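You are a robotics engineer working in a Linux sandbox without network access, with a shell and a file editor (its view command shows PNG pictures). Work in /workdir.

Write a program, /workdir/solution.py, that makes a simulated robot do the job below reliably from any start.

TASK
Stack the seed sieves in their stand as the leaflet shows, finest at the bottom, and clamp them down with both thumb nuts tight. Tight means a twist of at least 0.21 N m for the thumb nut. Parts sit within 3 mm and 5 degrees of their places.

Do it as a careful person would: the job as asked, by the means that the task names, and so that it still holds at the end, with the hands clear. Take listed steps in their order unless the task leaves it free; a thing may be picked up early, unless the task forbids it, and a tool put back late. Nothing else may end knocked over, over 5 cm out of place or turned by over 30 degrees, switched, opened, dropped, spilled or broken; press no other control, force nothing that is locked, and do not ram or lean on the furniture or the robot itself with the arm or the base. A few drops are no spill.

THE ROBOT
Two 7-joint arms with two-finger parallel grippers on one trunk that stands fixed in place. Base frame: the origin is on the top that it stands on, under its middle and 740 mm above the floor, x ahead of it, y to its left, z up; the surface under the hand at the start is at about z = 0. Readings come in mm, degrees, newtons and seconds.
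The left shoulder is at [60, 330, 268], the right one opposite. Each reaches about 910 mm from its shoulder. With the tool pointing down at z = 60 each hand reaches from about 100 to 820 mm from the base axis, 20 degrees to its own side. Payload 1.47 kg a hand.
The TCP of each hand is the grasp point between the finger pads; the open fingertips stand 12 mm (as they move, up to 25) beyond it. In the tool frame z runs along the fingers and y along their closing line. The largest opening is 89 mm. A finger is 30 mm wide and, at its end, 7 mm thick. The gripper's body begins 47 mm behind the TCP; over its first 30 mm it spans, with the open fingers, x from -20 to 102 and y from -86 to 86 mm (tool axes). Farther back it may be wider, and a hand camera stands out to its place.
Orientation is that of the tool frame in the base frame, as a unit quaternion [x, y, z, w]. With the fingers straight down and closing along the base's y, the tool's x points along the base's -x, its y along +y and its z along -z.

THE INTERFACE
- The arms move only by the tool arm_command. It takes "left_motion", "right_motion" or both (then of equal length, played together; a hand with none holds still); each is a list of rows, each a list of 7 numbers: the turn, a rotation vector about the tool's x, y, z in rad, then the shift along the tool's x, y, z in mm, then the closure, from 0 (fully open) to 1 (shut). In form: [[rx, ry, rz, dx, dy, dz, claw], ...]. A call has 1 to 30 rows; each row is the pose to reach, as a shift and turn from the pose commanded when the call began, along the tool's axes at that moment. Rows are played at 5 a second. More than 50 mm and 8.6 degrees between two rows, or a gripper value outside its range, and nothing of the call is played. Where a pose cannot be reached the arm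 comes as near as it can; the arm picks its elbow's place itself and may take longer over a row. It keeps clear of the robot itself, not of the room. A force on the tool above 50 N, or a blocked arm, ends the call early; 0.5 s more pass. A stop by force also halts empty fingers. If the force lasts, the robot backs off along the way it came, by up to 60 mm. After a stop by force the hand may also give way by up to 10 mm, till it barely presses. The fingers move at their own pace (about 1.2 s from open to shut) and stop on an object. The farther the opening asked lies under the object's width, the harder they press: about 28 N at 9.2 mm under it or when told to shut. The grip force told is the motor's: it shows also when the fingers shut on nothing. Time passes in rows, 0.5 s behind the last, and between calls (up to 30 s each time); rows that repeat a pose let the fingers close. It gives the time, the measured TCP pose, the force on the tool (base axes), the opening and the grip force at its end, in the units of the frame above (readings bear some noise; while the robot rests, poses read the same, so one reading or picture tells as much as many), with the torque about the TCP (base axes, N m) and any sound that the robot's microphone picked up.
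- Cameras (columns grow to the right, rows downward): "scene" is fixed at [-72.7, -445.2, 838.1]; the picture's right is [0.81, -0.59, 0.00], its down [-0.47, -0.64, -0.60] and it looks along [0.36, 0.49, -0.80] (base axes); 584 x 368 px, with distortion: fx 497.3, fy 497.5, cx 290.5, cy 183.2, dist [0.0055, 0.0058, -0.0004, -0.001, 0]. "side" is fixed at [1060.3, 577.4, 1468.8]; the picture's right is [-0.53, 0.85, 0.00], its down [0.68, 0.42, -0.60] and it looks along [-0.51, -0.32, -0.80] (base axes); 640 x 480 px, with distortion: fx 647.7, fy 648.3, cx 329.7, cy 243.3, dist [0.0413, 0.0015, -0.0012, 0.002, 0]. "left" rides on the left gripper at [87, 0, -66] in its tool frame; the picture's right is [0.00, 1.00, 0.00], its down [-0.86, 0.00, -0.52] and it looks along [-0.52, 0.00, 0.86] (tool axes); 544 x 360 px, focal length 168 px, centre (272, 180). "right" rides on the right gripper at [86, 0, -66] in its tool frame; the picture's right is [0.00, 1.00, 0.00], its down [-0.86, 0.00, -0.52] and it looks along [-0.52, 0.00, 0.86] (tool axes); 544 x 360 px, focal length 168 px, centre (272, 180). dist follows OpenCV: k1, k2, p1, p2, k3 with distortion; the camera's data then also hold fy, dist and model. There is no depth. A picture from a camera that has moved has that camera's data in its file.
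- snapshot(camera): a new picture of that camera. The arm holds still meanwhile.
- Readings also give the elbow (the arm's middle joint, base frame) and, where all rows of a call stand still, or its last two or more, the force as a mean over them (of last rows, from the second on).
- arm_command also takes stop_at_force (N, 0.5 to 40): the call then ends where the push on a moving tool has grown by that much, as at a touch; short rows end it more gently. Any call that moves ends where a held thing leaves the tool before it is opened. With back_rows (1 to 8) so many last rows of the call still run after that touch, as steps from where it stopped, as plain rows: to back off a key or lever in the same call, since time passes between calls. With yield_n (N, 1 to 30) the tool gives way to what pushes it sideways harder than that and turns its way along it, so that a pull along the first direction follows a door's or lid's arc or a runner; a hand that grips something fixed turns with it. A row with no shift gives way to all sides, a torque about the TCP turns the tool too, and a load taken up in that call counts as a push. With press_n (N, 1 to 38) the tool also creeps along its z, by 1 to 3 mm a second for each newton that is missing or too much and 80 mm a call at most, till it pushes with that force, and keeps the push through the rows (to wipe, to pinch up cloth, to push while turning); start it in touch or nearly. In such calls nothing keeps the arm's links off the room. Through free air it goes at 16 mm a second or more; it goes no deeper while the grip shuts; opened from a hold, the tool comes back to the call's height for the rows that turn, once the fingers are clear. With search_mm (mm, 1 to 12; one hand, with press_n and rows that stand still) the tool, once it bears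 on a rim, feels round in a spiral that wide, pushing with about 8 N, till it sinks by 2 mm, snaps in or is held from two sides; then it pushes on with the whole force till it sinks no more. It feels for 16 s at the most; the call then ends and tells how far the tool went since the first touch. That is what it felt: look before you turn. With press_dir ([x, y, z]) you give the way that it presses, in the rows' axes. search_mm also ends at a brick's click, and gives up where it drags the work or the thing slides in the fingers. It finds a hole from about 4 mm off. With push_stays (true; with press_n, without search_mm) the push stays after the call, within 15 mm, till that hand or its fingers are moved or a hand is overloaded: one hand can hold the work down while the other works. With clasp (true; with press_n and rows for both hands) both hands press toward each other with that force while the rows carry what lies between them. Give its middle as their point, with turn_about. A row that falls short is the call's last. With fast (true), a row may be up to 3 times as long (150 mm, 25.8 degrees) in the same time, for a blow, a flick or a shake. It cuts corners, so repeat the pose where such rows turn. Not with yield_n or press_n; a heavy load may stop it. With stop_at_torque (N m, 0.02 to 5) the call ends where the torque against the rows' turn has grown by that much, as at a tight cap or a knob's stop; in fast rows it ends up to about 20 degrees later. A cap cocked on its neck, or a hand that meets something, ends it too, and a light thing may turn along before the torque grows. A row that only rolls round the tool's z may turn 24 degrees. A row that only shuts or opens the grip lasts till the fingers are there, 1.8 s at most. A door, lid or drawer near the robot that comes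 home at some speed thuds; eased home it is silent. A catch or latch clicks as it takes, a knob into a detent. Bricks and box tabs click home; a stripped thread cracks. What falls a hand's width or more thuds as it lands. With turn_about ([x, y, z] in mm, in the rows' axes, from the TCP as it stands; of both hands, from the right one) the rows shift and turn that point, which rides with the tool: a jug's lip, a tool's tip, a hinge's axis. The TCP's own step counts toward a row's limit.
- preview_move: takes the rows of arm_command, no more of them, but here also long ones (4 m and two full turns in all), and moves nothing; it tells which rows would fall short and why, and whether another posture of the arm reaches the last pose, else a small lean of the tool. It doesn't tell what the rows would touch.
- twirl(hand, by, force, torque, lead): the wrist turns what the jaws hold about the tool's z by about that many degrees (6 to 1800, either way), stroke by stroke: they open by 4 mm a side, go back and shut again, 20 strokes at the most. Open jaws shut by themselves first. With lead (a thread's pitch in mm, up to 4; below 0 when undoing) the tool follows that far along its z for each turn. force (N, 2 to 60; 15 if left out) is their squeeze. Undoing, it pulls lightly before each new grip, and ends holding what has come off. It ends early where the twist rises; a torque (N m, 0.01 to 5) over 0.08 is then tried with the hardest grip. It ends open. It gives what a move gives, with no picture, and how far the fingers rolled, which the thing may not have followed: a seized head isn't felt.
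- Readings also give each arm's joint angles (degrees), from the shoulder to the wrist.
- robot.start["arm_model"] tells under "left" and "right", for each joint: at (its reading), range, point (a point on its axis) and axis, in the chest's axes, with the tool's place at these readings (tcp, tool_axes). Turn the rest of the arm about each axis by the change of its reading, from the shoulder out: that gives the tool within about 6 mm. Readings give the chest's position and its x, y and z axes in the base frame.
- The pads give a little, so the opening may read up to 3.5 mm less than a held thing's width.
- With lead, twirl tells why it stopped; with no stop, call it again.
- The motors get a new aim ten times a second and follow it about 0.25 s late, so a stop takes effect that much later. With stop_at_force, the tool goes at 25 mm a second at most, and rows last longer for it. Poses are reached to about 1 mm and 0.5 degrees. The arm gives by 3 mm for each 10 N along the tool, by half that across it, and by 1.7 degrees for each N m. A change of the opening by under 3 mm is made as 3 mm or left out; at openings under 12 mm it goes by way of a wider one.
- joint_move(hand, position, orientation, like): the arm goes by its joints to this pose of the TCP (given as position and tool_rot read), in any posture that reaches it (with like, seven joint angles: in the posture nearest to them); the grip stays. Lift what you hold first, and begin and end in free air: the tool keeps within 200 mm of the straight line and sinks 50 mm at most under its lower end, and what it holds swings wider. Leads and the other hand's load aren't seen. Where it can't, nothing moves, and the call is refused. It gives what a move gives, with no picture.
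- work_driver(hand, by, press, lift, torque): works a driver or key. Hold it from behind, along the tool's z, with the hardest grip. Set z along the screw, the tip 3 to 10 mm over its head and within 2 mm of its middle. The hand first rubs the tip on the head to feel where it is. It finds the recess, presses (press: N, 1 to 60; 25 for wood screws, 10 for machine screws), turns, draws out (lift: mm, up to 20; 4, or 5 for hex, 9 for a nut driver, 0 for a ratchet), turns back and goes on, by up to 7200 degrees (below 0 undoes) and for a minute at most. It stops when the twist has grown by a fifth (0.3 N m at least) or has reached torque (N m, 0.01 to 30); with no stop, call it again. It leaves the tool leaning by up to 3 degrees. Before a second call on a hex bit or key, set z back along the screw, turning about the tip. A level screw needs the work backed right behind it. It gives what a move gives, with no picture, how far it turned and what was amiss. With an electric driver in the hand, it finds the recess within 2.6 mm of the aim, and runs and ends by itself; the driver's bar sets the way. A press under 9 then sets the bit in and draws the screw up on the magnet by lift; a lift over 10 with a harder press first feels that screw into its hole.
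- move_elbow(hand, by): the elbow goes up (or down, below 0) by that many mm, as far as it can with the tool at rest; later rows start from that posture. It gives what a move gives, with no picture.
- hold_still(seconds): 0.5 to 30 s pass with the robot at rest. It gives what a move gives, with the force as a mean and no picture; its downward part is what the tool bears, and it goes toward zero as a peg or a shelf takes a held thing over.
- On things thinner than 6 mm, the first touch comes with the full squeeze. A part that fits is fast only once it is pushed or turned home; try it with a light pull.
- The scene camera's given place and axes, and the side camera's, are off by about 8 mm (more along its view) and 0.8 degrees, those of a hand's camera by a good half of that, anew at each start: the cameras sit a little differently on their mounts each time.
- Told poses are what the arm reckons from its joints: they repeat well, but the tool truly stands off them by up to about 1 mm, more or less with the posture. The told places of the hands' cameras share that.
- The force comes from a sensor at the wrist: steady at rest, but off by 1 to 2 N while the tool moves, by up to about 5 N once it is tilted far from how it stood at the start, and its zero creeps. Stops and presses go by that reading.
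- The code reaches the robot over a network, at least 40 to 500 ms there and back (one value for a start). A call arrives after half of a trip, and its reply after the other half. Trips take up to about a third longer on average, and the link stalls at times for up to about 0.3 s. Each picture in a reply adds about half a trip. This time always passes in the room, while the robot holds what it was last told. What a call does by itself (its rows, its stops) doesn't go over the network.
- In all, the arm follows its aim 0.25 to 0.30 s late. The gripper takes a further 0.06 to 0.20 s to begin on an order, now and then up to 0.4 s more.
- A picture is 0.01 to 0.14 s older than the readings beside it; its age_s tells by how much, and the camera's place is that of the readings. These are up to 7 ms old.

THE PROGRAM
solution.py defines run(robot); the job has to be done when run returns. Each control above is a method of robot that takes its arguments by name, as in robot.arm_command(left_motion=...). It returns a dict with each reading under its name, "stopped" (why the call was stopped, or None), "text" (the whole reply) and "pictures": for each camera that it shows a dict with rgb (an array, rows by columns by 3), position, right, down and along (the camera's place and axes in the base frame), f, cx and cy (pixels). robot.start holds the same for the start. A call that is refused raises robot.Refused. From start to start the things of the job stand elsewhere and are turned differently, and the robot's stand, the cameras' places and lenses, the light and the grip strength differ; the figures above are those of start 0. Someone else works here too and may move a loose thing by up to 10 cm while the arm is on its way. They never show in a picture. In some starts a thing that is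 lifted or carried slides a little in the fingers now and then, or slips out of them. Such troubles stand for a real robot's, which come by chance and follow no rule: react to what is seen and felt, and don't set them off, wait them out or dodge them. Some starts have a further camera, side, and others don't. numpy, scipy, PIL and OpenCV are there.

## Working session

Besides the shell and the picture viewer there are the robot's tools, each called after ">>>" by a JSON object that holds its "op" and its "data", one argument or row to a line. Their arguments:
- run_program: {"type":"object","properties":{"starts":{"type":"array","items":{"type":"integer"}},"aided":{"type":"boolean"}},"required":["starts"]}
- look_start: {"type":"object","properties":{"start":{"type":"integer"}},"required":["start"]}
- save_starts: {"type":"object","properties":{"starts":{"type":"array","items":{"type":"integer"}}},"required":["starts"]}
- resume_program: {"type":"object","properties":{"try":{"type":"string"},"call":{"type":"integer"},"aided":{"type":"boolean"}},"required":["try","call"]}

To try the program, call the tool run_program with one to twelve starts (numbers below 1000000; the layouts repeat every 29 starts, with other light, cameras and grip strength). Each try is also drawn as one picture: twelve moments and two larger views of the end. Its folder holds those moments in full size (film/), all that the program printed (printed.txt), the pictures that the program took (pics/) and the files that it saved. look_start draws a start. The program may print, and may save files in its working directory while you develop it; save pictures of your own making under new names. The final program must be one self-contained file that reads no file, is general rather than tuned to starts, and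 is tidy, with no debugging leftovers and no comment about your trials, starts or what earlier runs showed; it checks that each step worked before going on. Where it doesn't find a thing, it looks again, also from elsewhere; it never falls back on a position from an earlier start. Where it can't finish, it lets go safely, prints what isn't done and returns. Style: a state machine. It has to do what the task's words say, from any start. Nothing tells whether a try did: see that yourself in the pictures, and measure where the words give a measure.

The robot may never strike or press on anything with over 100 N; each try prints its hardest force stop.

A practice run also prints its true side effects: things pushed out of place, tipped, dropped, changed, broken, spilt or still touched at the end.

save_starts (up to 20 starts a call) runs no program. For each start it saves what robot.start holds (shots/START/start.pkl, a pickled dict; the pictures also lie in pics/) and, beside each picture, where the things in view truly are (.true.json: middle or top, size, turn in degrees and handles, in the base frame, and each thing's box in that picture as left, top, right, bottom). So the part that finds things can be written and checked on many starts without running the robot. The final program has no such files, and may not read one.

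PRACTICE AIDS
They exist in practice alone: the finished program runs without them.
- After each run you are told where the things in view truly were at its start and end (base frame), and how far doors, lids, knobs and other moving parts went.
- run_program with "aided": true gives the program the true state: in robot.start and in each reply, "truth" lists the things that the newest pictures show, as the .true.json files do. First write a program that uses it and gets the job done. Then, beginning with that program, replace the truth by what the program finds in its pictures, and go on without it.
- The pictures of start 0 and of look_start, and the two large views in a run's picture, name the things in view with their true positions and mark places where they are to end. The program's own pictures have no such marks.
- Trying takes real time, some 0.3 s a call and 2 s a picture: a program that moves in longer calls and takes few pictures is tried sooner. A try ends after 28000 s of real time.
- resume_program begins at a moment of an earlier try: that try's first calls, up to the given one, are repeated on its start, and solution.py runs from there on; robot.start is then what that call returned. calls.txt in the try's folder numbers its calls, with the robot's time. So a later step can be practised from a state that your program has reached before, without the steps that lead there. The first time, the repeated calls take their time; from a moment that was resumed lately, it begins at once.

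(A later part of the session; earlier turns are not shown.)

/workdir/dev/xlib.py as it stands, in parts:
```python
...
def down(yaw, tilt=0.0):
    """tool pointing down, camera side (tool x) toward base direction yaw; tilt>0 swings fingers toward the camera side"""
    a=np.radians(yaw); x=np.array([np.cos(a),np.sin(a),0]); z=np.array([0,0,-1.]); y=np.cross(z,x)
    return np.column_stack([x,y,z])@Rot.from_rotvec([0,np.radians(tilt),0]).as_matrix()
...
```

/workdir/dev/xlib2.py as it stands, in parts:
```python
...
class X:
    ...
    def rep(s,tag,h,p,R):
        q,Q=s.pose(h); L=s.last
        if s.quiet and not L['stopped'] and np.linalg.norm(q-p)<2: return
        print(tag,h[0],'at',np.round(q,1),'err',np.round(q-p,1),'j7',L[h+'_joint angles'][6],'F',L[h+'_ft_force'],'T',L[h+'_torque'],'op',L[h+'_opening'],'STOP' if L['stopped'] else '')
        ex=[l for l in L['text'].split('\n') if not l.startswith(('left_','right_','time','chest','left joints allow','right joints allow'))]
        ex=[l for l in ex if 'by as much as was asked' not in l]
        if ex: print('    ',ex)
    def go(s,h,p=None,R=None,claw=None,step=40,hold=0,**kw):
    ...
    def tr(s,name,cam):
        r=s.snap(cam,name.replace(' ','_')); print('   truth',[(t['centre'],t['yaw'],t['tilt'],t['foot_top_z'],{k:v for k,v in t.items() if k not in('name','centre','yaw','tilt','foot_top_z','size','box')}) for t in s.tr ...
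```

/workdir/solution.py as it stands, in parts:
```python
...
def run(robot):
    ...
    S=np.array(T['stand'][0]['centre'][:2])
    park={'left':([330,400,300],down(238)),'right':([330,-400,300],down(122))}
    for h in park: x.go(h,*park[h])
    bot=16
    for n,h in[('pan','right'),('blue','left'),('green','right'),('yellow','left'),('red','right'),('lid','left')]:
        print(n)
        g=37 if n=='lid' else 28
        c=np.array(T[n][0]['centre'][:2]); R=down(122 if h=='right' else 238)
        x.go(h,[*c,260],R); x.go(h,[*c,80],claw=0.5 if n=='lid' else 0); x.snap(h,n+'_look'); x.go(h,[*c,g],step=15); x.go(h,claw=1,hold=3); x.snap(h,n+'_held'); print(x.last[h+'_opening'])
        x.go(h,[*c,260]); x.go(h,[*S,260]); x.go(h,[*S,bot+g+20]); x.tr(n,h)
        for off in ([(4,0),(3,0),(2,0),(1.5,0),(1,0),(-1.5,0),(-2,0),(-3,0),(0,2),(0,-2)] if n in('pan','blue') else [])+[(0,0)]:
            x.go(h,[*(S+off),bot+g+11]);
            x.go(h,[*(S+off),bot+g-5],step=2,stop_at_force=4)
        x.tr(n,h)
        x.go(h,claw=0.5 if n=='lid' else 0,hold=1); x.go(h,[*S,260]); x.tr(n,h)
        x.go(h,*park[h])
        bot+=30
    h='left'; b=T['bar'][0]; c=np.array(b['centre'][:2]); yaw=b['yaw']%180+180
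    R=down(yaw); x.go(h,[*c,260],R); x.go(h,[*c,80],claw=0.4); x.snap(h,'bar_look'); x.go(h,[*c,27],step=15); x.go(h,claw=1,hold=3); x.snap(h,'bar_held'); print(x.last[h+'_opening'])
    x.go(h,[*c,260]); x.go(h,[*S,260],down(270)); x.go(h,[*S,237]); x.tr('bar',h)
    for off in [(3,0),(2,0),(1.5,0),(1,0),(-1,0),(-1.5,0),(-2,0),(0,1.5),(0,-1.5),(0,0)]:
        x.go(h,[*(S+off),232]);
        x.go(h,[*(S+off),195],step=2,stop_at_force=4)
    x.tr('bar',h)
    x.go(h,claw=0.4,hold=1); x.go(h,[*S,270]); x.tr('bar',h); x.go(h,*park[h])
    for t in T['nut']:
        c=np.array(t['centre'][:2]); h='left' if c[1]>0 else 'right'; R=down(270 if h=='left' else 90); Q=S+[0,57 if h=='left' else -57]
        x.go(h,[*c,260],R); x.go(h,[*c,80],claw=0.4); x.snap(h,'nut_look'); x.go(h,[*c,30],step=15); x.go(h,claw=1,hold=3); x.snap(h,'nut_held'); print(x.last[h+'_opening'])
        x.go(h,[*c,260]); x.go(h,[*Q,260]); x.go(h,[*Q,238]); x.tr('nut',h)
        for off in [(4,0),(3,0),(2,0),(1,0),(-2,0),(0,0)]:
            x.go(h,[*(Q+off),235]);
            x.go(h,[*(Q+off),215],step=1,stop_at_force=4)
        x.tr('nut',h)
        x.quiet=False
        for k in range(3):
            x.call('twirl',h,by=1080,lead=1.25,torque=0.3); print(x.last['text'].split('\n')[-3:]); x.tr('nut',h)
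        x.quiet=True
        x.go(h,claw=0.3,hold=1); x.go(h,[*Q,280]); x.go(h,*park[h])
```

>>> {"op": "run_program", "data": {
  "starts": [4],
  "aided": true
}}

```text
start 4: the program ran to its end; ended at 683 s after 243 calls; force stops 1, the hardest at 50 N; side effects: none; picture: runs/009_start4/film.png
truly, at the start (base frame, mm): catch pan middle [481.0, -235.0, 18.0], turned 176.0 degrees; blue seed sieve middle [304.0, 309.0, 18.0], turned -78.0 degrees; green seed sieve middle [418.0, -73.0, 18.0], turned -104.0 degrees; yellow seed sieve middle [417.0, 251.0, 18.0], turned -90.0 degrees; red seed sieve middle [193.0, -100.0, 18.0], turned 89.0 degrees; sieve lid middle [481.0, 382.0, 18.0], turned -148.0 degrees; clamp bar middle [203.0, 119.0, 7.0], turned -178.0 degrees; thumb nut middle [394.0, -155.0, 12.0], turned 81.0 degrees; thumb nut middle [513.0, 288.0, 12.0], turned -75.0 degrees; sieve stand middle [370.0, 100.0, 100.0], turned -90.0 degrees; seed sieve leaflet middle [674.0, 207.0, 133.0], turned -83.0 degrees
truly, at the end (base frame, mm): catch pan middle [363.0, 101.0, 34.0], turned 178.0 degrees; blue seed sieve middle [362.0, 100.0, 64.0], turned -74.0 degrees; green seed sieve middle [362.0, 101.0, 94.0], turned -98.0 degrees; yellow seed sieve middle [361.0, 101.0, 124.0], turned -89.0 degrees; red seed sieve middle [362.0, 100.0, 154.0], turned 91.0 degrees; sieve lid middle [361.0, 99.0, 183.0], turned -151.0 degrees; clamp bar middle [387.0, 96.0, 192.0], turned -74.0 degrees; thumb nut middle [367.0, 44.0, 201.0], turned 66.0 degrees; thumb nut middle [372.0, 158.0, 219.0], turned -47.0 degrees; sieve stand middle [362.0, 101.0, 100.0], turned -85.0 degrees; seed sieve leaflet middle [674.0, 207.0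, 133.0], turned -83.0 degrees
.   3.3] j7 -53.2 F [0.2, 0.7, 7.2] T [0.1, 0.04, 0.02] op 30.7 
     ['stops so far: 1, the hardest at 50 N']
go l at [372.5 155.1 238.6] err [ 0.5 -1.9 23.6] j7 -53.3 F [0.1, -0.2, 1.0] T [0.06, 0.08, 0.02] op 30.7 STOP
     ['stops so far: 1, the hardest at 50 N']
go l at [372.4 155.4 238.3] err [ 1.4 -1.6  3.3] j7 -53.2 F [0.2, 1.0, 6.3] T [0.02, 0.05, 0.02] op 30.7 
     ['stops so far: 1, the hardest at 50 N']
go l at [372.  154.9 238.6] err [ 1.  -2.1 23.6] j7 -53.2 F [0.0, 0.1, 2.1] T [0.12, 0.03, 0.02] op 30.7 STOP
     ['stops so far: 1, the hardest at 50 N']
go l at [369.8 154.8 238.5] err [ 1.8 -2.2  3.5] j7 -52.8 F [1.7, 0.8, 6.1] T [0.03, -0.06, 0.05] op 30.7 
     ['stops so far: 1, the hardest at 50 N']
go l at [368.7 154.8 238.6] err [ 0.7 -2.2 23.6] j7 -52.7 F [0.4, -0.1, 1.2] T [-0.01, 0.06, 0.02] op 30.7 STOP
     ['stops so far: 1, the hardest at 50 N']
go l at [370.6 154.8 238.6] err [ 0.6 -2.2  3.6] j7 -52.9 F [-0.8, 1.2, 8.4] T [0.13, 0.19, -0.01] op 30.7 
     ['stops so far: 1, the hardest at 50 N']
go l at [370.8 155.1 238.7] err [ 0.8 -1.9 23.7] j7 -52.9 F [0.5, -0.5, 1.1] T [0.05, 0.06, 0.02] op 30.7 STOP
     ['stops so far: 1, the hardest at 50 N']
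   truth [([367.0, 44.0, 201.0], 66.0, 0, [190.0, 213.0], {}), ([371.0, 157.0, 219.0], -75.0, 0, [208.0, 231.0], {})]
twirl l at [370.4 156.1 237. ] err [ 0.4 -0.9 -1.7] j7 -175.4 F [0.4, 0.1, 0.6] T [-0.01, 0.06, 0.01] op 47.1 
     ['stops so far: 1, the hardest at 50 N', 'fingers rolled: 1050.0', 'strokes: 7']
['stops so far: 1, the hardest at 50 N', 'fingers rolled: 1050.0', 'strokes: 7']
   truth [([367.0, 44.0, 201.0], 66.0, 0, [190.0, 213.0], {}), ([370.0, 157.0, 219.0], -46.0, 0, [208.0, 231.0], {})]
twirl l at [370.6 157.  236.7] err [ 0.2  0.9 -0.3] j7 -175.3 F [0.3, -0.4, 0.7] T [0.07, 0.04, 0.02] op 47.1 
     ['stops so far: 1, the hardest at 50 N', 'fingers rolled: 900.0', 'strokes: 6']
['stops so far: 1, the hardest at 50 N', 'fingers rolled: 900.0', 'strokes: 6']
   truth [([367.0, 44.0, 201.0], 66.0, 0, [190.0, 213.0], {}), ([371.0, 156.0, 219.0], 134.0, 0, [208.0, 231.0], {})]
twirl l at [372.1 158.3 236. ] err [ 1.5  1.3 -0.7] j7 -175.4 F [0.4, -0.5, 0.4] T [0.08, 0.06, 0.02] op 47.1 
     ['stops so far: 1, the hardest at 50 N', 'fingers rolled: 900.0', 'strokes: 6']
['stops so far: 1, the hardest at 50 N', 'fingers rolled: 900.0', 'strokes: 6']
   truth [([367.0, 44.0, 201.0], 66.0, 0, [190.0, 213.0], {}), ([372.0, 158.0, 219.0], -47.0, 0, [208.0, 231.0], {})]
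```

```bash
cd /workdir; cut -c1-330 runs/009_start4/printed.txt | head -130
```

```text
pan
78.1
   truth [([370.0, 100.0, 54.0], 175.0, 0, [36.0, 72.0], {})]
go r at [374.3 100.3  49.3] err [ 0.3  0.3 10.3] j7 -74.0 F [-0.2, -0.4, 0.5] T [0.02, -0.01, 0.0] op 78.1 STOP
go r at [373.6  99.9  49.1] err [ 0.6 -0.1 10.1] j7 -73.8 F [-0.4, -0.2, 0.4] T [-0.01, -0.04, 0.0] op 78.1 STOP
go r at [371.8 100.2  47.7] err [-0.2  0.2  8.7] j7 -73.6 F [-0.7, -0.3, 0.0] T [0.01, -0.01, 0.0] op 78.1 STOP
go r at [371.2 100.2  46.9] err [-0.3  0.2  7.9] j7 -73.4 F [-1.0, -0.5, -0.2] T [0.0, -0.02, 0.0] op 78.1 STOP
go r at [370.4  99.9  45.9] err [-0.6 -0.1  6.9] j7 -73.2 F [-0.2, -0.3, -0.6] T [0.04, -0.02, 0.0] op 78.1 STOP
go r at [369.2 100.2  43.8] err [0.7 0.2 4.8] j7 -73.0 F [0.0, -0.2, 0.7] T [-0.02, -0.03, 0.0] op 78.1 STOP
go r at [369.   99.9  43.7] err [ 1.  -0.1  4.7] j7 -72.8 F [0.7, 0.5, 0.3] T [-0.03, -0.03, 0.01] op 78.1 STOP
go r at [369.2  99.7  43.8] err [ 2.2 -0.3  4.8] j7 -72.5 F [2.6, 0.0, 0.4] T [-0.02, -0.03, 0.03] op 78.1 STOP
go r at [369.9 101.2  47.2] err [-0.1 -0.8  8.2] j7 -72.5 F [-0.1, -0.5, -0.4] T [0.02, -0.01, 0.0] op 78.1 STOP
go r at [369.9  99.3  43.8] err [-0.1  1.3  4.8] j7 -72.8 F [-0.3, 0.8, 0.5] T [0.0, -0.02, 0.0] op 78.1 STOP
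go r at [370.5 100.   43.8] err [0.5 0.  4.8] j7 -72.6 F [-0.4, -0.3, 0.2] T [-0.02, -0.01, 0.0] op 78.1 STOP
   truth [([371.0, 100.0, 34.0], 176.0, 0, [16.0, 52.0], {})]
   truth [([371.0, 100.0, 34.0], 176.0, 0, [16.0, 52.0], {})]
blue
77.2
   truth [([369.0, 100.0, 83.0], -78.0, 0, [65.0, 101.0], {})]
go l at [371.5 100.1  74.2] err [-2.5  0.1  5.2] j7 -86.0 F [-0.6, 0.0, 0.8] T [0.01, 0.02, 0.02] op 77.2 STOP
go l at [371.4 100.2  74.5] err [-1.6  0.2  5.5] j7 -86.0 F [-0.3, -0.5, 0.7] T [0.08, -0.04, 0.01] op 77.2 STOP
go l at [370.5  99.6  74.4] err [-1.5 -0.4  5.4] j7 -85.9 F [-0.4, -0.4, 0.8] T [0.09, -0.01, 0.02] op 77.2 STOP
go l at [370.3  99.8  74.2] err [-1.2 -0.2  5.2] j7 -85.8 F [0.3, 0.1, 0.5] T [0.0, 0.07, 0.01] op 77.2 STOP
go l at [369.7  99.8  74.3] err [-1.3 -0.2  5.3] j7 -85.8 F [0.4, -0.8, 0.5] T [0.07, 0.03, 0.01] op 77.2 STOP
go l at [368.5  99.6  74.4] err [ 0.  -0.4  5.4] j7 -85.5 F [0.6, -0.1, 0.7] T [0.02, 0.0, 0.02] op 77.2 STOP
go l at [368.3  99.3  74.2] err [ 0.3 -0.7  5.2] j7 -85.5 F [1.2, 0.1, 0.6] T [-0.02, 0.01, 0.03] op 77.2 STOP
go l at [366.3  99.9  77.4] err [-0.7 -0.1  8.4] j7 -85.2 F [1.0, 0.0, 0.6] T [0.06, 0.03, 0.0] op 77.2 STOP
go l at [369.1 101.3  74.4] err [-0.9 -0.7  5.4] j7 -85.8 F [0.0, -0.4, 0.8] T [-0.01, -0.01, 0.01] op 77.2 STOP
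go l at [369.2  98.3  74.4] err [-0.8  0.3  5.4] j7 -85.5 F [0.7, 0.6, 0.2] T [-0.04, 0.05, 0.01] op 77.2 STOP
go l at [368.8  99.3  74.3] err [-1.2 -0.7  5.3] j7 -85.6 F [-0.1, -0.2, 0.6] T [0.05, -0.02, 0.01] op 77.2 STOP
   truth [([369.0, 100.0, 64.0], -78.0, 0, [46.0, 82.0], {})]
   truth [([369.0, 100.0, 64.0], -78.0, 0, [46.0, 82.0], {})]
green
77.2
go r at [368.8 101.2 125.2] err [-1.2  1.2  1.2] j7 -71.5 F [-0.1, -0.2, -0.5] T [0.02, -0.02, 0.0] op 77.2 
   truth [([369.0, 100.0, 114.0], -104.0, 0, [96.0, 132.0], {})]
go r at [368.2 101.1 115.9] err [-1.8  1.1  0.9] j7 -71.6 F [-0.2, 0.1, -0.4] T [-0.02, -0.02, 0.0] op 77.2 
go r at [368.6 101.  105.2] err [-1.4  1.   6.2] j7 -71.8 F [-0.3, -0.4, 0.5] T [0.0, -0.02, 0.0] op 77.2 STOP
   truth [([369.0, 100.0, 94.0], -104.0, 0, [76.0, 112.0], {})]
   truth [([369.0, 100.0, 94.0], -104.0, 0, [76.0, 112.0], {})]
yellow
go l at [416.6 251.7 122.3] err [-0.4  0.7 42.3] j7 -104.0 F [0.2, -0.1, 0.0] T [0.03, 0.03, 0.01] op 88.7 STOP
     ['stops so far: 1, the hardest at 50 N', 'stopped in row 5 (left hand): the force on the tool passed its limit at 50 N (the readings are from after the stop); the commanded pose is now the measured one']
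go l at [418.3 254.1  31. ] err [1.3 3.1 3. ] j7 -118.5 F [3.5, 6.2, 3.8] T [-0.88, 0.53, -0.01] op 88.7 
     ['stops so far: 1, the hardest at 50 N']
go l at [418.8 254.2  31. ] err [1.8 3.2 3. ] j7 -118.3 F [4.5, 6.2, 5.0] T [-0.86, 0.64, 0.11] op 77.5 
     ['stops so far: 1, the hardest at 50 N']
77.5
   truth [([369.0, 97.0, 140.0], -91.0, 2, [121.0, 160.0], {})]
go l at [370.8  99.1 143.1] err [ 0.8 -0.9 14.1] j7 -84.2 F [0.1, -0.3, 0.3] T [-0.01, 0.01, 0.01] op 77.5 STOP
     ['stops so far: 1, the hardest at 50 N']
   truth [([369.0, 97.0, 130.0], -91.0, 1, [112.0, 149.0], {})]
   truth [([364.0, 98.0, 126.0], -90.0, 15, [96.0, 157.0], {})]
red
77.5
   truth [([369.0, 99.0, 174.0], 89.0, 0, [156.0, 192.0], {})]
go r at [368.8 100.6 169.8] err [-1.2  0.6 10.8] j7 -66.9 F [-0.5, -0.3, 0.6] T [0.03, -0.06, 0.01] op 77.5 STOP
     ['stops so far: 1, the hardest at 50 N']
   truth [([370.0, 100.0, 160.0], 89.0, 0, [142.0, 178.0], {})]
go r at [367.9 100.3 170. ] err [-2.1  0.3  0.2] j7 -66.9 F [-0.5, 0.1, -0.2] T [-0.02, -0.05, 0.0] op 88.7 
     ['stops so far: 1, the hardest at 50 N']
   truth [([364.0, 100.0, 157.0], 90.0, 12, [129.0, 184.0], {})]
lid
18.0
go l at [370.9  97.9 259.5] err [ 0.9 -2.1 -0.5] j7 -79.5 F [0.4, -0.4, -0.6] T [0.05, 0.06, 0.02] op 18.0 
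     ['stops so far: 1, the hardest at 50 N']
   truth [([370.0, 99.0, 202.0], -148.0, 0, [184.0, 219.0], {})]
go l at [371.6  98.9 209.9] err [ 1.6 -1.1 11.9] j7 -80.2 F [-0.1, -0.4, 0.4] T [0.06, 0.03, 0.01] op 18.0 STOP
     ['stops so far: 1, the hardest at 50 N']
   truth [([371.0, 98.0, 190.0], -148.0, 0, [172.0, 207.0], {})]
   truth [([365.0, 100.0, 186.0], -148.0, 17, [153.0, 219.0], {})]
go l at [329.6 398.8 301.8] err [-0.4 -1.2  1.8] j7 -106.3 F [0.1, -0.4, -0.1] T [0.06, 0.02, 0.01] op 45.0 
     ['stops so far: 1, the hardest at 50 N']
31.9
   truth [([371.0, 98.0, 217.0], -90.0, 1, [210.0, 225.0], {})]
go l at [374.4  99.  231. ] err [ 1.4 -1.  36. ] j7 -51.2 F [0.0, -0.5, -0.2] T [0.09, 0.03, 0.01] op 31.9 STOP
     ['stops so far: 1, the hardest at 50 N']
go l at [373.1  99.4 230.4] err [ 1.1 -0.6 35.4] j7 -51.1 F [0.1, 0.0, -1.2] T [0.01, 0.03, 0.01] op 31.9 STOP
     ['stops so far: 1, the hardest at 50 N']
go l at [373.1  98.9 230.3] err [ 1.6 -1.1 35.3] j7 -51.2 F [-0.3, -0.1, -0.1] T [0.06, 0.09, 0.01] op 31.9 STOP
     ['stops so far: 1, the hardest at 50 N']
go l at [372.5  99.1 230.3] err [ 1.5 -0.9 35.3] j7 -51.1 F [0.4, -0.3, -0.3] T [0.03, 0.08, 0.02] op 31.9 STOP
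     ['stops so far: 1, the hardest at 50 N']
go l at [370.2  98.5 229.6] err [ 1.2 -1.5 34.6] j7 -50.8 F [0.2, -0.5, -1.5] T [0.08, 0.02, 0.01] op 31.9 STOP
     ['stops so far: 1, the hardest at 50 N']
go l at [370.   98.9 229.6] err [ 1.5 -1.1 34.6] j7 -50.9 F [-0.1, -0.3, 0.1] T [0.06, 0.05, 0.01] op 31.9 STOP
     ['stops so far: 1, the hardest at 50 N']
go l at [369.4  98.9 229.3] err [ 1.4 -1.1 34.3] j7 -50.9 F [0.0, -0.4, 0.0] T [0.08, 0.07, 0.01] op 31.9 STOP
     ['stops so far: 1, the hardest at 50 N']
go l at [371.1 100.3 229.9] err [ 1.1 -1.2 34.9] j7 -51.1 F [0.0, -0.1, -0.4] T [0.03, 0.07, 0.01] op 31.9 STOP
     ['stops so far: 1, the hardest at 50 N']
go l at [371.3  97.5 229.9] err [ 1.3 -1.  34.9] j7 -51.0 F [0.2, 0.2, 0.1] T [0.07, 0.12, 0.0] op 31.9 STOP
     ['stops so far: 1, the hardest at 50 N']
go l at [371.5  99.  229.9] err [ 1.5 -1.  34.9] j7 -51.2 F [-0.2, -0.2, 0.1] T [0.07, 0.08, 0.01] op 31.9 STOP
     ['stops so far: 1, the hardest at 50 N']
   truth [([372.0, 97.0, 210.0], -90.0, 1, [203.0, 217.0], {})]
   truth [([381.0, 101.0, 196.0], -83.0, 86, [174.0, 218.0], {})]
go l at [329.8 398.1 301.2] err [-0.2 -1.9  1.2] j7 -107.9 F [0.3, -0.6, 0.1] T [0.09, 0.05, 0.01] op 53.6 
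     ['stops so far: 1, the hardest at 50 N']
31.6
go r at [368.4  44.1 238.5] err [-1.6  1.1  0.5] j7 -39.5 F [0.0, 0.2, -0.7] T [-0.03, 0.02, 0.01] op 31.6 
     ['stops so far: 1, the hardest at 50 N']
   truth [([368.0, 44.0, 220.0], 81.0, 0, [208.0, 231.0], {}), ([513.0, 288.0, 12.0], -75.0, 0, [0.0, 23.0], {})]
go r at [373.2  44.  232.2] err [-0.8  1.  17.2] j7 -39.7 F [-0.5, -0.1, 0.1] T [-0.04, -0.02, 0.01] op 31.6 STOP
     ['stops so far: 1, the hardest at 50 N']
go r at [372.7  43.8 232.2] err [-0.3  0.8 17.2] j7 -39.7 F [-0.4, -0.2, 0.4] T [-0.02, -0.02, 0.0] op 31.6 STOP
     ['stops so far: 1, the hardest at 50 N']
go r at [371.3  43.4 232.3] err [-0.7  0.4 17.3] j7 -39.6 F [-0.6, -0.2, 0.4] T [-0.01, -0.06, 0.0] op 31.6 STOP
     ['stops so far: 1, the hardest at 50 N']
go r at [370.  44. 232.] err [-1.  1. 17.] j7 -39.5 F [-0.5, 0.5, 0.4] T [-0.04, -0.09, 0.02] op 31.6 STOP
     ['stops so far: 1, the hardest at 50 N']
go r at [367.6  43.8 232.2] err [-0.4  0.8 17.2] j7 -39.3 F [-0.3, -0.1, -0.3] T [-0.01, -0.04, 0.0] op 31.6 STOP
     ['stops so far: 1, the hardest at 50 N']
go r at [369.6  43.9 232.1] err [-0.4  0.9 17.1] j7 -39.4 F [-0.4, -0.3, 0.5] T [-0.03, -0.05, 0.0] op 31.6 STOP
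     ['stops so far: 1, the hardest at 50 N']
   truth [([369.0, 44.0, 213.0], 81.0, 0, [202.0, 225.0], {}), ([513.0, 288.0, 12.0], -75.0, 0, [0.0, 23.0], {})]
twirl r at [367.1  44.2 232. ] err [-2.9  1.2 -0.1] j7 142.5 F [-0.5, 0.1, -0.8] T [-0.01, -0.07, 0.0] op 46.8 
     ['stops so far: 1, the hardest at 50 N', 'fingers rolled: 1080.0', 'strokes: 7']
['stops so far: 1, the hardest at 50 N', 'fingers rolled: 1080.0', 'strokes: 7']
   truth [([367.0, 44.0, 206.0], 75.0, 0, [195.0, 218.0], {}), ([513.0, 288.0, 12.0], -75.0, 0, [0.0, 23.0], {})]
twirl r at [367.1  44.3 230.5] err [ 0.   0.1 -1.5] j7 152.3 F [-0.6, -0.3, -1.0] T [0.05, -0.08, 0.01] op 46.8 
     ['stops so far: 1, the hardest at 50 N', 'fingers rolled: 910.0', 'strokes: 6']
['stops so far: 1, the hardest at 50 N', 'fingers rolled: 910.0', 'strokes: 6']
   truth [([367.0, 44.0, 203.0], -115.0, 0, [191.0, 214.0], {}), ([513.0, 288.0, 12.0], -75.0, 0, [0.0, 23.0], {})]
twirl r at [366.6  44.2 231.2] err [-0.5 -0.1  0.7] j7 93.0 F [-0.6, -0.5, -0.8] T [0.08, -0.08, 0.02] op 45.9 STOP
     ['stops so far: 1, the hardest at 50 N', 'fingers rolled: 490.0', 'strokes: 5', 'stopped: the twist at the wrist rose to the torque asked for']
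['fingers rolled: 490.0', 'strokes: 5', 'stopped: the twist at the wrist rose to the torque asked for']
   truth [([367.0, 44.0, 201.0], 66.0, 0, [190.0, 213.0], {}), ([513.0, 288.0, 12.0], -75.0, 0, [0.0, 23.0], {})]
go l at [513.2 286.2  81. ] err [ 0.2 -1.8  1. ] j7 -93.6 F [0.3, -0.4, 0.2] T [0.07, 0.05, 0.01] op 53.6 
     ['stops so far: 1, the hardest at 50 N']
```

```bash
cd /workdir; sed -i "s/'chest','left joints/'chest','stops so far','left joints/" dev/xlib2.py; python3 - <<'E'
s=open('solution.py').read()
s=s.replace("x.go(h,[*c,260],R); x.go(h,[*c,80],claw=0.5 if","x.go(h,[*c,260],down(180) if n=='yellow' else R); x.go(h,[*c,80],claw=0.5 if")
s=s.replace("x.go(h,[*c,260]); x.go(h,[*S,260]); x.go(h,[*S,bot+g+20])","x.go(h,[*c,260]); x.go(h,[*S,260],R); x.go(h,[*S,bot+g+20])")
s=s.replace("([(4,0),(3,0),(2,0),(1.5,0),(1,0),(-1.5,0),(-2,0),(-3,0),(0,2),(0,-2)] if n in('pan','blue') else [])","([(5,0),(4,0),(3,0),(-3,0),(-4,0)] if n in('lid',) else [])")
s=s.replace("[(3,0),(2,0),(1.5,0),(1,0),(-1,0),(-1.5,0),(-2,0),(0,1.5),(0,-1.5),(0,0)]","[(3,0),(2,0),(-2,0),(-3,0),(0,3),(0,2),(0,-2),(0,-3),(1,0),(-1,0),(0,0)]")
s=s.replace("""        x.go(h,[*(S+off),195],step=2,stop_at_force=4)""","""        x.go(h,[*(S+off),195],step=2,stop_at_force=4); print(off); x.tr('bar',h)""")
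s=s.replace("for k in range(3):","for k in range(5):").replace("print(x.last['text'].split('\\n')[-3:]); x.tr('nut',h)","x.tr('nut',h)\n            if x.last['stopped']: break")
s=s.replace("by=1080,lead=1.25,torque=0.3","by=720,lead=1.5,torque=0.3")
open('solution.py','w').write(s)
E
```

```text
(no output)
```

>>> {"op": "run_program", "data": {
  "starts": [4],
  "aided": true
}}

```text
start 4: the program ran to its end; ended at 485 s after 224 calls; force stops 0; side effects: none; picture: runs/010_start4/film.png
truly, at the start (base frame, mm): catch pan middle [481.0, -235.0, 18.0], turned 176.0 degrees; blue seed sieve middle [304.0, 309.0, 18.0], turned -78.0 degrees; green seed sieve middle [418.0, -73.0, 18.0], turned -104.0 degrees; yellow seed sieve middle [417.0, 251.0, 18.0], turned -90.0 degrees; red seed sieve middle [193.0, -100.0, 18.0], turned 89.0 degrees; sieve lid middle [481.0, 382.0, 18.0], turned -148.0 degrees; clamp bar middle [203.0, 119.0, 7.0], turned -178.0 degrees; thumb nut middle [394.0, -155.0, 12.0], turned 81.0 degrees; thumb nut middle [513.0, 288.0, 12.0], turned -75.0 degrees; sieve stand middle [370.0, 100.0, 100.0], turned -90.0 degrees; seed sieve leaflet middle [674.0, 207.0, 133.0], turned -83.0 degrees
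truly, at the end (base frame, mm): catch pan middle [368.0, 101.0, 34.0], turned 176.0 degrees; blue seed sieve middle [369.0, 102.0, 64.0], turned -77.0 degrees; green seed sieve middle [369.0, 101.0, 94.0], turned -105.0 degrees; yellow seed sieve middle [369.0, 102.0, 124.0], turned -33.0 degrees; red seed sieve middle [368.0, 102.0, 154.0], turned 87.0 degrees; sieve lid middle [368.0, 102.0, 183.0], turned -147.0 degrees; clamp bar middle [173.0, 33.0, 7.0], turned 175.0 degrees; thumb nut middle [369.0, 44.0, 201.0], turned -122.0 degrees; thumb nut middle [191.0, 139.0, 16.0], turned -118.0 degrees; sieve stand middle [368.0, 101.0, 100.0], turned -89.0 degrees; seed sieve leaflet middle [674.0, 207.0, 133.0], turned -83.0 degrees
3.0], {}), ([513.0, 288.0, 12.0], -75.0, 0, [0.0, 23.0], {})]
twirl r at [368.4  42.1 223.3] err [-0.3  0.2 -0.4] j7 9.8 F [-0.7, -0.5, -0.9] T [0.08, -0.09, 0.01] op 47.1 STOP
     ['fingers rolled: 214.0', 'strokes: 4', 'stopped: the twist at the wrist rose to the torque asked for']
   truth [([369.0, 42.0, 201.0], -123.0, 0, [190.0, 213.0], {}), ([513.0, 288.0, 12.0], -75.0, 0, [0.0, 23.0], {})]
go l at [509.6 287.2  79.2] err [-3.4 -0.8 -0.8] j7 -93.1 F [0.3, -0.4, 0.5] T [0.07, 0.03, 0.02] op 53.6 
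go l at [509.7 286.9  28.8] err [-3.3 -1.1 -1.2] j7 -98.5 F [0.1, -0.4, 0.1] T [0.07, 0.02, 0.02] op 53.6 
go l at [509.4 287.1  29. ] err [-3.6 -0.9 -1. ] j7 -98.4 F [0.3, 0.0, 0.4] T [0.0, 0.05, 0.02] op 30.7 
30.7
go l at [368.3 156.3 238.8] err [-1.7 -0.7  0.8] j7 -53.8 F [0.2, -0.5, 0.2] T [0.08, 0.02, 0.0] op 30.7 
   truth [([369.0, 42.0, 201.0], -123.0, 0, [190.0, 213.0], {}), ([368.0, 158.0, 221.0], -75.0, 0, [210.0, 233.0], {})]
go l at [372.1 156.1 228.7] err [-1.9 -0.9 13.7] j7 -54.2 F [0.0, -0.4, 1.0] T [0.09, 0.03, 0.01] op 30.7 STOP
go l at [370.8 155.9 234.6] err [-2.2 -1.1 -0.4] j7 -54.0 F [0.3, -0.7, 0.0] T [0.11, 0.04, 0.0] op 30.7 
go l at [370.1 155.6 225.9] err [-2.9 -1.4 10.9] j7 -54.2 F [-2.6, -2.0, 1.3] T [0.08, 0.03, 0.02] op 30.7 STOP
go l at [368.  157.3 227.7] err [-4.   0.3 -7.3] j7 -53.9 F [-5.6, 2.7, -3.0] T [-0.12, -0.27, 0.01] op 30.7 
go l at [370.5 156.3 228.5] err [-1.5 -0.7 13.5] j7 -54.2 F [-0.2, -0.6, 0.8] T [0.11, 0.01, 0.01] op 30.7 STOP
go l at [369.  156.5 235.1] err [-2.  -0.5  0.1] j7 -54.0 F [0.4, -0.5, 0.1] T [0.09, 0.05, 0.01] op 30.7 
go l at [369.2 156.4 228.7] err [-1.8 -0.6 13.7] j7 -54.1 F [-0.1, -0.4, 0.9] T [0.09, 0.01, 0.02] op 30.7 STOP
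go l at [366.3 156.3 228.5] err [-1.7 -0.7 13.5] j7 -53.8 F [0.2, -0.3, 1.0] T [0.08, 0.05, 0.01] op 30.7 STOP
go l at [368.  156.4 234.4] err [-2.  -0.6 -0.6] j7 -54.1 F [0.6, -0.6, -0.1] T [0.1, 0.08, 0.01] op 30.7 
go l at [368.5 156.3 228.6] err [-1.5 -0.7 13.6] j7 -54.1 F [0.5, -0.5, 0.8] T [0.07, 0.03, 0.02] op 30.7 STOP
   truth [([369.0, 44.0, 201.0], -122.0, 0, [190.0, 213.0], {}), ([368.0, 157.0, 211.0], -75.0, 0, [200.0, 223.0], {})]
twirl l at [368.4 156.  224.9] err [-1.6 -1.  -3.7] j7 -20.9 F [0.2, -0.2, 0.3] T [0.03, 0.03, 0.01] op 0.0 STOP
     ['heard: thud', 'fingers rolled: 150.0', 'strokes: 2', 'stopped: the grip shut on nothing']
   truth [([369.0, 44.0, 201.0], -122.0, 0, [190.0, 213.0], {}), ([191.0, 139.0, 16.0], -118.0, 90, [-7.0, 39.0], {})]
```

```bash
cd /workdir; cut -c1-230 runs/010_start4/printed.txt | sed 's/, {})/)/g; s/\.0,/,/g' | head -120
```

```text
pan
78.1
   truth [([370, 100, 54.0], 175, 0, [36, 72.0])]
go r at [370.1  99.8  43.9] err [ 0.1 -0.2  4.9] j7 -73.7 F [-0.2, -0.1, 0.2] T [0.01, 0, 0.0] op 78.1 STOP
   truth [([370, 100, 34.0], 176, 0, [16, 52.0])]
   truth [([370, 100, 34.0], 176, 0, [16, 52.0])]
blue
77.2
go l at [367.8  99.7  94.1] err [-2.2 -0.3  0.1] j7 -84.6 F [0.3, 0, -0.6] T [-0.01, 0.05, 0.01] op 77.2 
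   truth [([368, 100, 84.0], -78, 0, [66, 102.0])]
go l at [368.1  99.5  74.1] err [-1.9 -0.5  5.1] j7 -85.5 F [0, 0.2, 0.3] T [-0.03, 0.01, 0.0] op 77.2 STOP
   truth [([368, 100, 64.0], -78, 0, [46, 82.0])]
   truth [([368, 100, 64.0], -78, 0, [46, 82.0])]
green
77.2
   truth [([370, 100, 113.0], -104, 0, [95, 131.0])]
go r at [370.2 100.2 104.9] err [0.2 0.2 5.9] j7 -74.0 F [0.1, -0.2, 0.5] T [0.02, 0, 0.0] op 77.2 STOP
   truth [([370, 100, 94.0], -104, 0, [76, 112.0])]
   truth [([370, 100, 94.0], -104, 0, [76, 112.0])]
yellow
go l at [414.3 251.   27.2] err [-2.7  0.  -0.8] j7 -175.3 F [0.2, 0.2, -0.1] T [-0.02, 0.04, 0.01] op 88.7 
go l at [414.4 250.9  27.7] err [-2.6 -0.1 -0.3] j7 -175.5 F [0, 0, 0.1] T [0, 0, 0.01] op 78.1 
78.1
   truth [([369, 102, 144.0], -32, 1, [126, 163.0])]
go l at [368.4 100.  133.6] err [-1.6  0.   4.6] j7 -83.9 F [-0.1, 0.1, 0.3] T [-0.04, 0, 0.0] op 78.1 STOP
   truth [([370, 102, 124.0], -32, 0, [106, 143.0])]
   truth [([370, 102, 124.0], -32, 0, [106, 142.0])]
red
77.5
   truth [([369, 100, 174.0], 89, 0, [156, 192.0])]
go r at [369.4  98.9 164.3] err [-0.6 -1.1  5.3] j7 -68.2 F [0, -0.1, 0.6] T [0.03, -0.02, 0.0] op 77.5 STOP
   truth [([370, 99, 154.0], 89, 0, [136, 172.0])]
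   truth [([370, 99, 154.0], 89, 0, [136, 172.0])]
lid
go l at [478.3 380.8  79.2] err [-2.7 -1.2 -0.8] j7 -136.8 F [0.2, 0, 0.1] T [0, 0.02, 0.01] op 45.0 
go l at [477.5 381.4  35.8] err [-3.5 -0.6 -1.2] j7 -146.1 F [0.4, 0.1, 0.1] T [0, 0.07, 0.01] op 45.0 
go l at [478.2 381.7  36.1] err [-2.8 -0.3 -0.9] j7 -146.2 F [0.4, 0, 0.4] T [0.05, 0.03, 0.01] op 18.0 
18.0
go l at [479.2 380.8 258. ] err [-1.8 -1.2 -2. ] j7 -118.9 F [0, -0.6, -0.9] T [0.09, 0.01, 0.01] op 18.0 
go l at [367.5  99.3 259.5] err [-2.5 -0.7 -0.5] j7 -80.1 F [0, -0.3, -0.5] T [0.06, 0.01, 0.01] op 18.0 
go l at [367.   99.  222.5] err [-3.  -1.  -0.5] j7 -80.3 F [0.1, -0.4, -0.7] T [0.05, 0.03, 0.01] op 18.0 
   truth [([368, 101, 204.0], -148, 0, [186, 222.0])]
go l at [372.   99.5 213.3] err [-3.  -0.5 -0.7] j7 -81.1 F [0.2, -0.2, -0.6] T [0.03, 0.03, 0.01] op 18.0 
go l at [372.8  99.  207. ] err [-2.2 -1.   9. ] j7 -81.0 F [0.3, -0.4, -0.3] T [0.09, 0.05, 0.02] op 18.0 STOP
go l at [371.3  99.  214.7] err [-2.7 -1.   0.7] j7 -81.0 F [-0.2, -0.2, -0.8] T [0.04, -0.04, 0.01] op 18.0 
go l at [371.5  99.  201.2] err [-2.5 -1.   3.2] j7 -81.3 F [-0.2, -0.1, 0.6] T [0.01, -0.01, 0.01] op 18.0 STOP
go l at [370.   99.3 214. ] err [-3.  -0.7  0. ] j7 -80.9 F [0.4, -0.6, -0.8] T [0.09, 0.06, 0.01] op 18.0 
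go l at [370.7  98.9 201.8] err [-2.3 -1.1  3.8] j7 -81.2 F [0, 0, 0.3] T [-0.03, -0.02, 0.01] op 18.0 STOP
go l at [363.8  99.3 214. ] err [-3.2 -0.7  0. ] j7 -80.2 F [-0.1, -0.1, -1.0] T [0.02, -0.01, 0.01] op 18.0 
go l at [364.3  99.1 207.6] err [-2.7 -0.9  9.6] j7 -80.4 F [-0.2, -0.3, 0.4] T [0.09, 0.02, 0.01] op 18.0 STOP
go l at [363.2  99.  213.9] err [-2.8 -1.  -0.1] j7 -80.2 F [0.1, -0.3, -0.5] T [0.06, 0.02, 0.01] op 18.0 
go l at [363.4  99.6 207.4] err [-2.6 -0.4  9.4] j7 -80.3 F [-0.2, -0.4, 0.6] T [0.08, -0.01, 0.01] op 18.0 STOP
go l at [367.3  99.5 213.6] err [-2.7 -0.5 -0.4] j7 -80.7 F [-0.2, -0.3, -0.7] T [0.04, -0.04, 0.01] op 18.0 
go l at [367.9  99.2 201.7] err [-2.1 -0.8  3.7] j7 -80.9 F [0.5, -0.8, 0.5] T [0.1, 0.05, 0.02] op 18.0 STOP
   truth [([368, 100, 184.0], -149, 0, [166, 201.0])]
go l at [367.8  99.1 201.7] err [-2.2 -0.9  0. ] j7 -80.9 F [-0.3, -0.6, -0.2] T [0.09, -0.04, 0.01] op 45.0 
go l at [367.3  99.5 259.6] err [-2.7 -0.5 -0.4] j7 -80.5 F [-0.2, 0, 0.2] T [0.02, 0, 0.01] op 45.0 
   truth [([368, 100, 183.0], -149, 0, [166, 201.0])]
go l at [201.  118.2 261.3] err [-2.  -0.8  1.3] j7 -114.9 F [0, -0.1, 0.0] T [0.02, 0.01, 0.01] op 45.0 
go l at [199.6 118.6  80.6] err [-3.4 -0.4  0.6] j7 -115.1 F [0.2, -0.3, -0.5] T [0.06, 0.03, 0.01] op 53.6 
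go l at [199.6 119.2  28. ] err [-3.4  0.2  1. ] j7 -116.0 F [-0.2, -0.2, 0.1] T [0.04, -0.02, 0.01] op 53.6 
go l at [199.7 119.1  28.1] err [-3.3  0.1  1.1] j7 -116.0 F [0.2, -0.3, 0.1] T [0.05, 0.03, 0.01] op 0.0 
0.0
go l at [201.3 118.6 261. ] err [-1.7 -0.4  1. ] j7 -114.6 F [0.6, -0.5, -0.5] T [0.07, 0.1, 0.01] op 0.0 
go l at [369.2  98.1 260.5] err [-0.8 -1.9  0.5] j7 -51.5 F [-0.1, -0.4, -0.3] T [0.06, -0.02, 0.01] op 0.0 
go l at [368.6  98.6 237.3] err [-1.4 -1.4  0.3] j7 -51.7 F [0.2, -0.4, -0.4] T [0.07, 0.04, 0.02] op 0.0 
   truth [([173, 33, 7.0], 175, 0, [0, 14.0])]
go l at [370.9  98.9 231.8] err [-2.1 -1.1 -0.2] j7 -51.9 F [0, -0.2, -0.2] T [0.04, 0.01, 0.02] op 0.0 
go l at [371.2  98.2 225.1] err [-1.8 -1.8 30.1] j7 -52.0 F [-0.4, -0.2, -0.2] T [0.03, -0.06, 0.01] op 0.0 STOP
(3, 0)
   truth [([173, 33, 7.0], 175, 0, [0, 14.0])]
go l at [369.7  99.8 231.8] err [-2.3 -0.2 -0.2] j7 -52.0 F [-0.2, -0.6, -0.5] T [0.1, -0.02, 0.02] op 0.0 
go l at [369.9  98.7 225.1] err [-2.1 -1.3 30.1] j7 -51.9 F [-0.4, 0, 1.9] T [0.03, -0.02, 0.02] op 0.0 STOP
(2, 0)
   truth [([173, 33, 7.0], 175, 0, [0, 14.0])]
go l at [365.2  99.6 232. ] err [-2.8 -0.4  0. ] j7 -51.5 F [0.5, -0.1, -0.2] T [0.01, 0.08, 0.01] op 0.0 
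go l at [366.   98.8 224.9] err [-2.  -1.2 29.9] j7 -51.6 F [0.2, -0.1, -0.2] T [0.02, 0.03, 0.01] op 0.0 STOP
(-2, 0)
   truth [([173, 33, 7.0], 175, 0, [0, 14.0])]
go l at [364.2  99.4 232.4] err [-2.8 -0.6  0.4] j7 -51.5 F [0.1, -0.3, -0.1] T [0.04, 0.01, 0.01] op 0.0 
go l at [364.9  99.1 225. ] err [-2.1 -0.9 30. ] j7 -51.6 F [0.4, -0.8, -0.3] T [0.12, 0.05, 0.02] op 0.0 STOP
(-3, 0)
   truth [([173, 33, 7.0], 175, 0, [0, 14.0])]
go l at [367.7 102.3 231.7] err [-2.3 -0.7 -0.3] j7 -52.1 F [0.1, -0.6, -0.5] T [0.09, 0.01, 0.02] op 0.0 
go l at [368.  102.1 225.4] err [-2.  -0.9 30.4] j7 -52.1 F [0.1, 0.1, -0.4] T [-0.02, 0.02, 0.02] op 0.0 STOP
(0, 3)
   truth [([173, 33, 7.0], 175, 0, [0, 14.0])]
go l at [367.  101.2 231.2] err [-3.  -0.8 -0.8] j7 -51.9 F [-0.2, -0.2, -0.5] T [0.03, -0.02, 0.01] op 0.0 
go l at [368.1 100.8 225. ] err [-1.9 -1.2 30. ] j7 -52.1 F [-1.4, 0.4, 6.3] T [-0.09, -0.12, 0.0] op 0.0 STOP
(0, 2)
   truth [([173, 33, 7.0], 175, 0, [0, 14.0])]
go l at [367.3  97.2 231.7] err [-2.7 -0.8 -0.3] j7 -51.6 F [0.1, -0.2, -0.5] T [0.04, 0.01, 0.01] op 0.0 
go l at [368.2  96.8 225.2] err [-1.8 -1.2 30.2] j7 -51.7 F [0.3, -0.3, -0.2] T [0.05, 0.04, 0.02] op 0.0 STOP
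(0, -2)
   truth [([173, 33, 7.0], 175, 0, [0, 14.0])]
go l at [367.3  96.  231.9] err [-2.7 -1.  -0.1] j7 -51.5 F [0, -0.2, -0.3] T [0.03, -0.01, 0.01] op 0.0 
go l at [367.9  96.  224.9] err [-2.1 -1.  29.9] j7 -51.7 F [0.3, -0.8, -0.2] T [0.11, 0.04, 0.01] op 0.0 STOP
(0, -3)
   truth [([173, 33, 7.0], 175, 0, [0, 14.0])]
go l at [368.5  99.8 232.5] err [-2.5 -0.2  0.5] j7 -52.1 F [0.1, -0.3, 0.0] T [0.05, 0, 0.01] op 0.0 
go l at [369.   98.9 225. ] err [-2.  -1.1 30. ] j7 -52.1 F [0.5, -0.7, 0.2] T [0.11, 0.07, 0.01] op 0.0 STOP
(1, 0)
   truth [([173, 33, 7.0], 175, 0, [0, 14.0])]
go l at [366.4  99.8 232. ] err [-2.6 -0.2  0. ] j7 -51.9 F [0.2, -0.1, -0.4] T [0.03, 0.04, 0.01] op 0.0 
go l at [366.6  98.9 225.3] err [-2.4 -1.1 30.3] j7 -51.9 F [0.2, 0.1, 0.3] T [0, 0.04, 0.01] op 0.0 STOP
(-1, 0)
   truth [([173, 33, 7.0], 175, 0, [0, 14.0])]
go l at [367.3 100.  231.9] err [-2.7  0.  -0.1] j7 -52.0 F [0.1, -1, -0.7] T [0.16, 0.02, 0.01] op 0.0 
go l at [368.   98.8 225.1] err [-2.  -1.2 30.1] j7 -52.0 F [0.2, -0.5, 0.0] T [0.09, 0.02, 0.02] op 0.0 STOP
(0, 0)
   truth [([173, 33, 7.0], 175, 0, [0, 14.0])]
   truth [([173, 33, 7.0], 175, 0, [0, 14.0])]
go l at [367.5  99.2 225.3] err [-2.5 -0.8  0.2] j7 -52.0 F [0.6, 0, -0.1] T [0, 0.08, 0.02] op 53.6 
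go l at [367.1  99.5 269.6] err [-2.9 -0.5 -0.4] j7 -52.0 F [0.2, -0.3, -0.9] T [0.05, 0.03, 0.02] op 53.6 
   truth [([173, 33, 7.0], 175, 0, [0, 14.0])]
go r at [ 393.7 -157.1   80.2] err [-0.3 -2.1  0.2] j7 -61.8 F [-0.1, -0.1, -0.2] T [0.02, -0.03, 0.0] op 53.6 
31.6
   truth [([370, 43, 219.0], 81, 0, [208, 231.0]), ([513, 288, 12.0], -75, 0, [0, 23.0])]
go r at [373.5  42.7 230.6] err [-0.5 -0.3 15.6] j7 -39.9 F [-0.6, -0.3, 0.2] T [-0.01, -0.04, 0.01] op 31.6 STOP
go r at [372.7  42.4 230.5] err [-0.3 -0.6 15.5] j7 -39.8 F [-0.4, -0.4, 0.2] T [0, -0.01, 0.01] op 31.6 STOP
```

```bash
cd /workdir; cut -c1-200 runs/010_start4/printed.txt | sed 's/, {})/)/g; s/\.0,/,/g' | sed -n 121,140p; grep -n snapshot runs/010_start4/calls.txt | sed -n 26,34p; ls runs/010_start4/*.pkl | sed -n 26,34p
```

```text
go r at [372.1  42.5 230.3] err [ 0.1 -0.5 15.3] j7 -39.8 F [-0.4, -0.3, 0.0] T [0, -0.01, 0.01] op 31.6 STOP
go r at [369.9  41.9 227.8] err [-1.1 -1.1 12.8] j7 -39.7 F [-0.6, -0.1, 0.0] T [-0.03, 0.01, 0.02] op 31.3 STOP
go r at [368.1  43.1 230.8] err [ 0.1  0.1 15.8] j7 -39.3 F [-0.5, -0.3, 0.5] T [-0.02, -0.03, 0.01] op 31.3 STOP
go r at [369.4  42.8 230.6] err [-0.6 -0.2 15.6] j7 -39.5 F [-0.7, 0, 0.2] T [-0.06, -0.07, 0.01] op 31.3 STOP
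   truth [([370, 44, 211.0], 78, 0, [200, 223.0]), ([513, 288, 12.0], -75, 0, [0, 23.0])]
twirl r at [368.9  42.  227.6] err [-1.1 -1.  -3. ] j7 140.7 F [-0.3, 0, -0.5] T [-0.01, -0.04, 0.01] op 46.8 
     ['fingers rolled: 720.0', 'strokes: 5']
   truth [([369, 42, 207.0], 65, 0, [195, 218.0]), ([513, 288, 12.0], -75, 0, [0, 23.0])]
twirl r at [368.9  42.8 225.2] err [ 0.   0.8 -2.4] j7 141.3 F [-0.6, 0.4, -0.9] T [-0.05, -0.08, 0.01] op 48.0 
     ['fingers rolled: 720.0', 'strokes: 5']
   truth [([369, 42, 204.0], 66, 0, [193, 216.0]), ([513, 288, 12.0], -75, 0, [0, 23.0])]
twirl r at [368.7  41.9 223.7] err [-0.2 -0.9 -1.5] j7 142.1 F [-0.7, -0.3, -0.8] T [0.05, -0.11, 0.01] op 47.7 
     ['fingers rolled: 720.0', 'strokes: 5']
   truth [([369, 42, 202.0], 67, 0, [190, 213.0]), ([513, 288, 12.0], -75, 0, [0, 23.0])]
twirl r at [368.4  42.1 223.3] err [-0.3  0.2 -0.4] j7 9.8 F [-0.7, -0.5, -0.9] T [0.08, -0.09, 0.01] op 47.1 STOP
     ['fingers rolled: 214.0', 'strokes: 4', 'stopped: the twist at the wrist rose to the torque asked for']
   truth [([369, 42, 201.0], -123, 0, [190, 213.0]), ([513, 288, 12.0], -75, 0, [0, 23.0])]
go l at [509.6 287.2  79.2] err [-3.4 -0.8 -0.8] j7 -93.1 F [0.3, -0.4, 0.5] T [0.07, 0.03, 0.02] op 53.6 
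go l at [509.7 286.9  28.8] err [-3.3 -1.1 -1.2] j7 -98.5 F [0.1, -0.4, 0.1] T [0.07, 0.02, 0.02] op 53.6 
go l at [509.4 287.1  29. ] err [-3.6 -0.9 -1. ] j7 -98.4 F [0.3, 0, 0.4] T [0, 0.05, 0.02] op 30.7 
90:90 123.1 s snapshot
93:93 126.6 s snapshot
97:97 131.6 s snapshot
110:110 148.4 s snapshot
113:113 151.0 s snapshot
117:117 158.0 s snapshot
120:120 161.6 s snapshot
124:124 167.4 s snapshot
127:127 170.1 s snapshot
runs/010_start4/snap_026_lid_look.pkl
runs/010_start4/snap_027_lid_held.pkl
runs/010_start4/snap_028_lid.pkl
runs/010_start4/snap_029_lid.pkl
runs/010_start4/snap_030_lid.pkl
runs/010_start4/snap_031_bar_look.pkl
runs/010_start4/snap_032_bar_held.pkl
runs/010_start4/snap_033_bar.pkl
runs/010_start4/snap_034_bar.pkl
```

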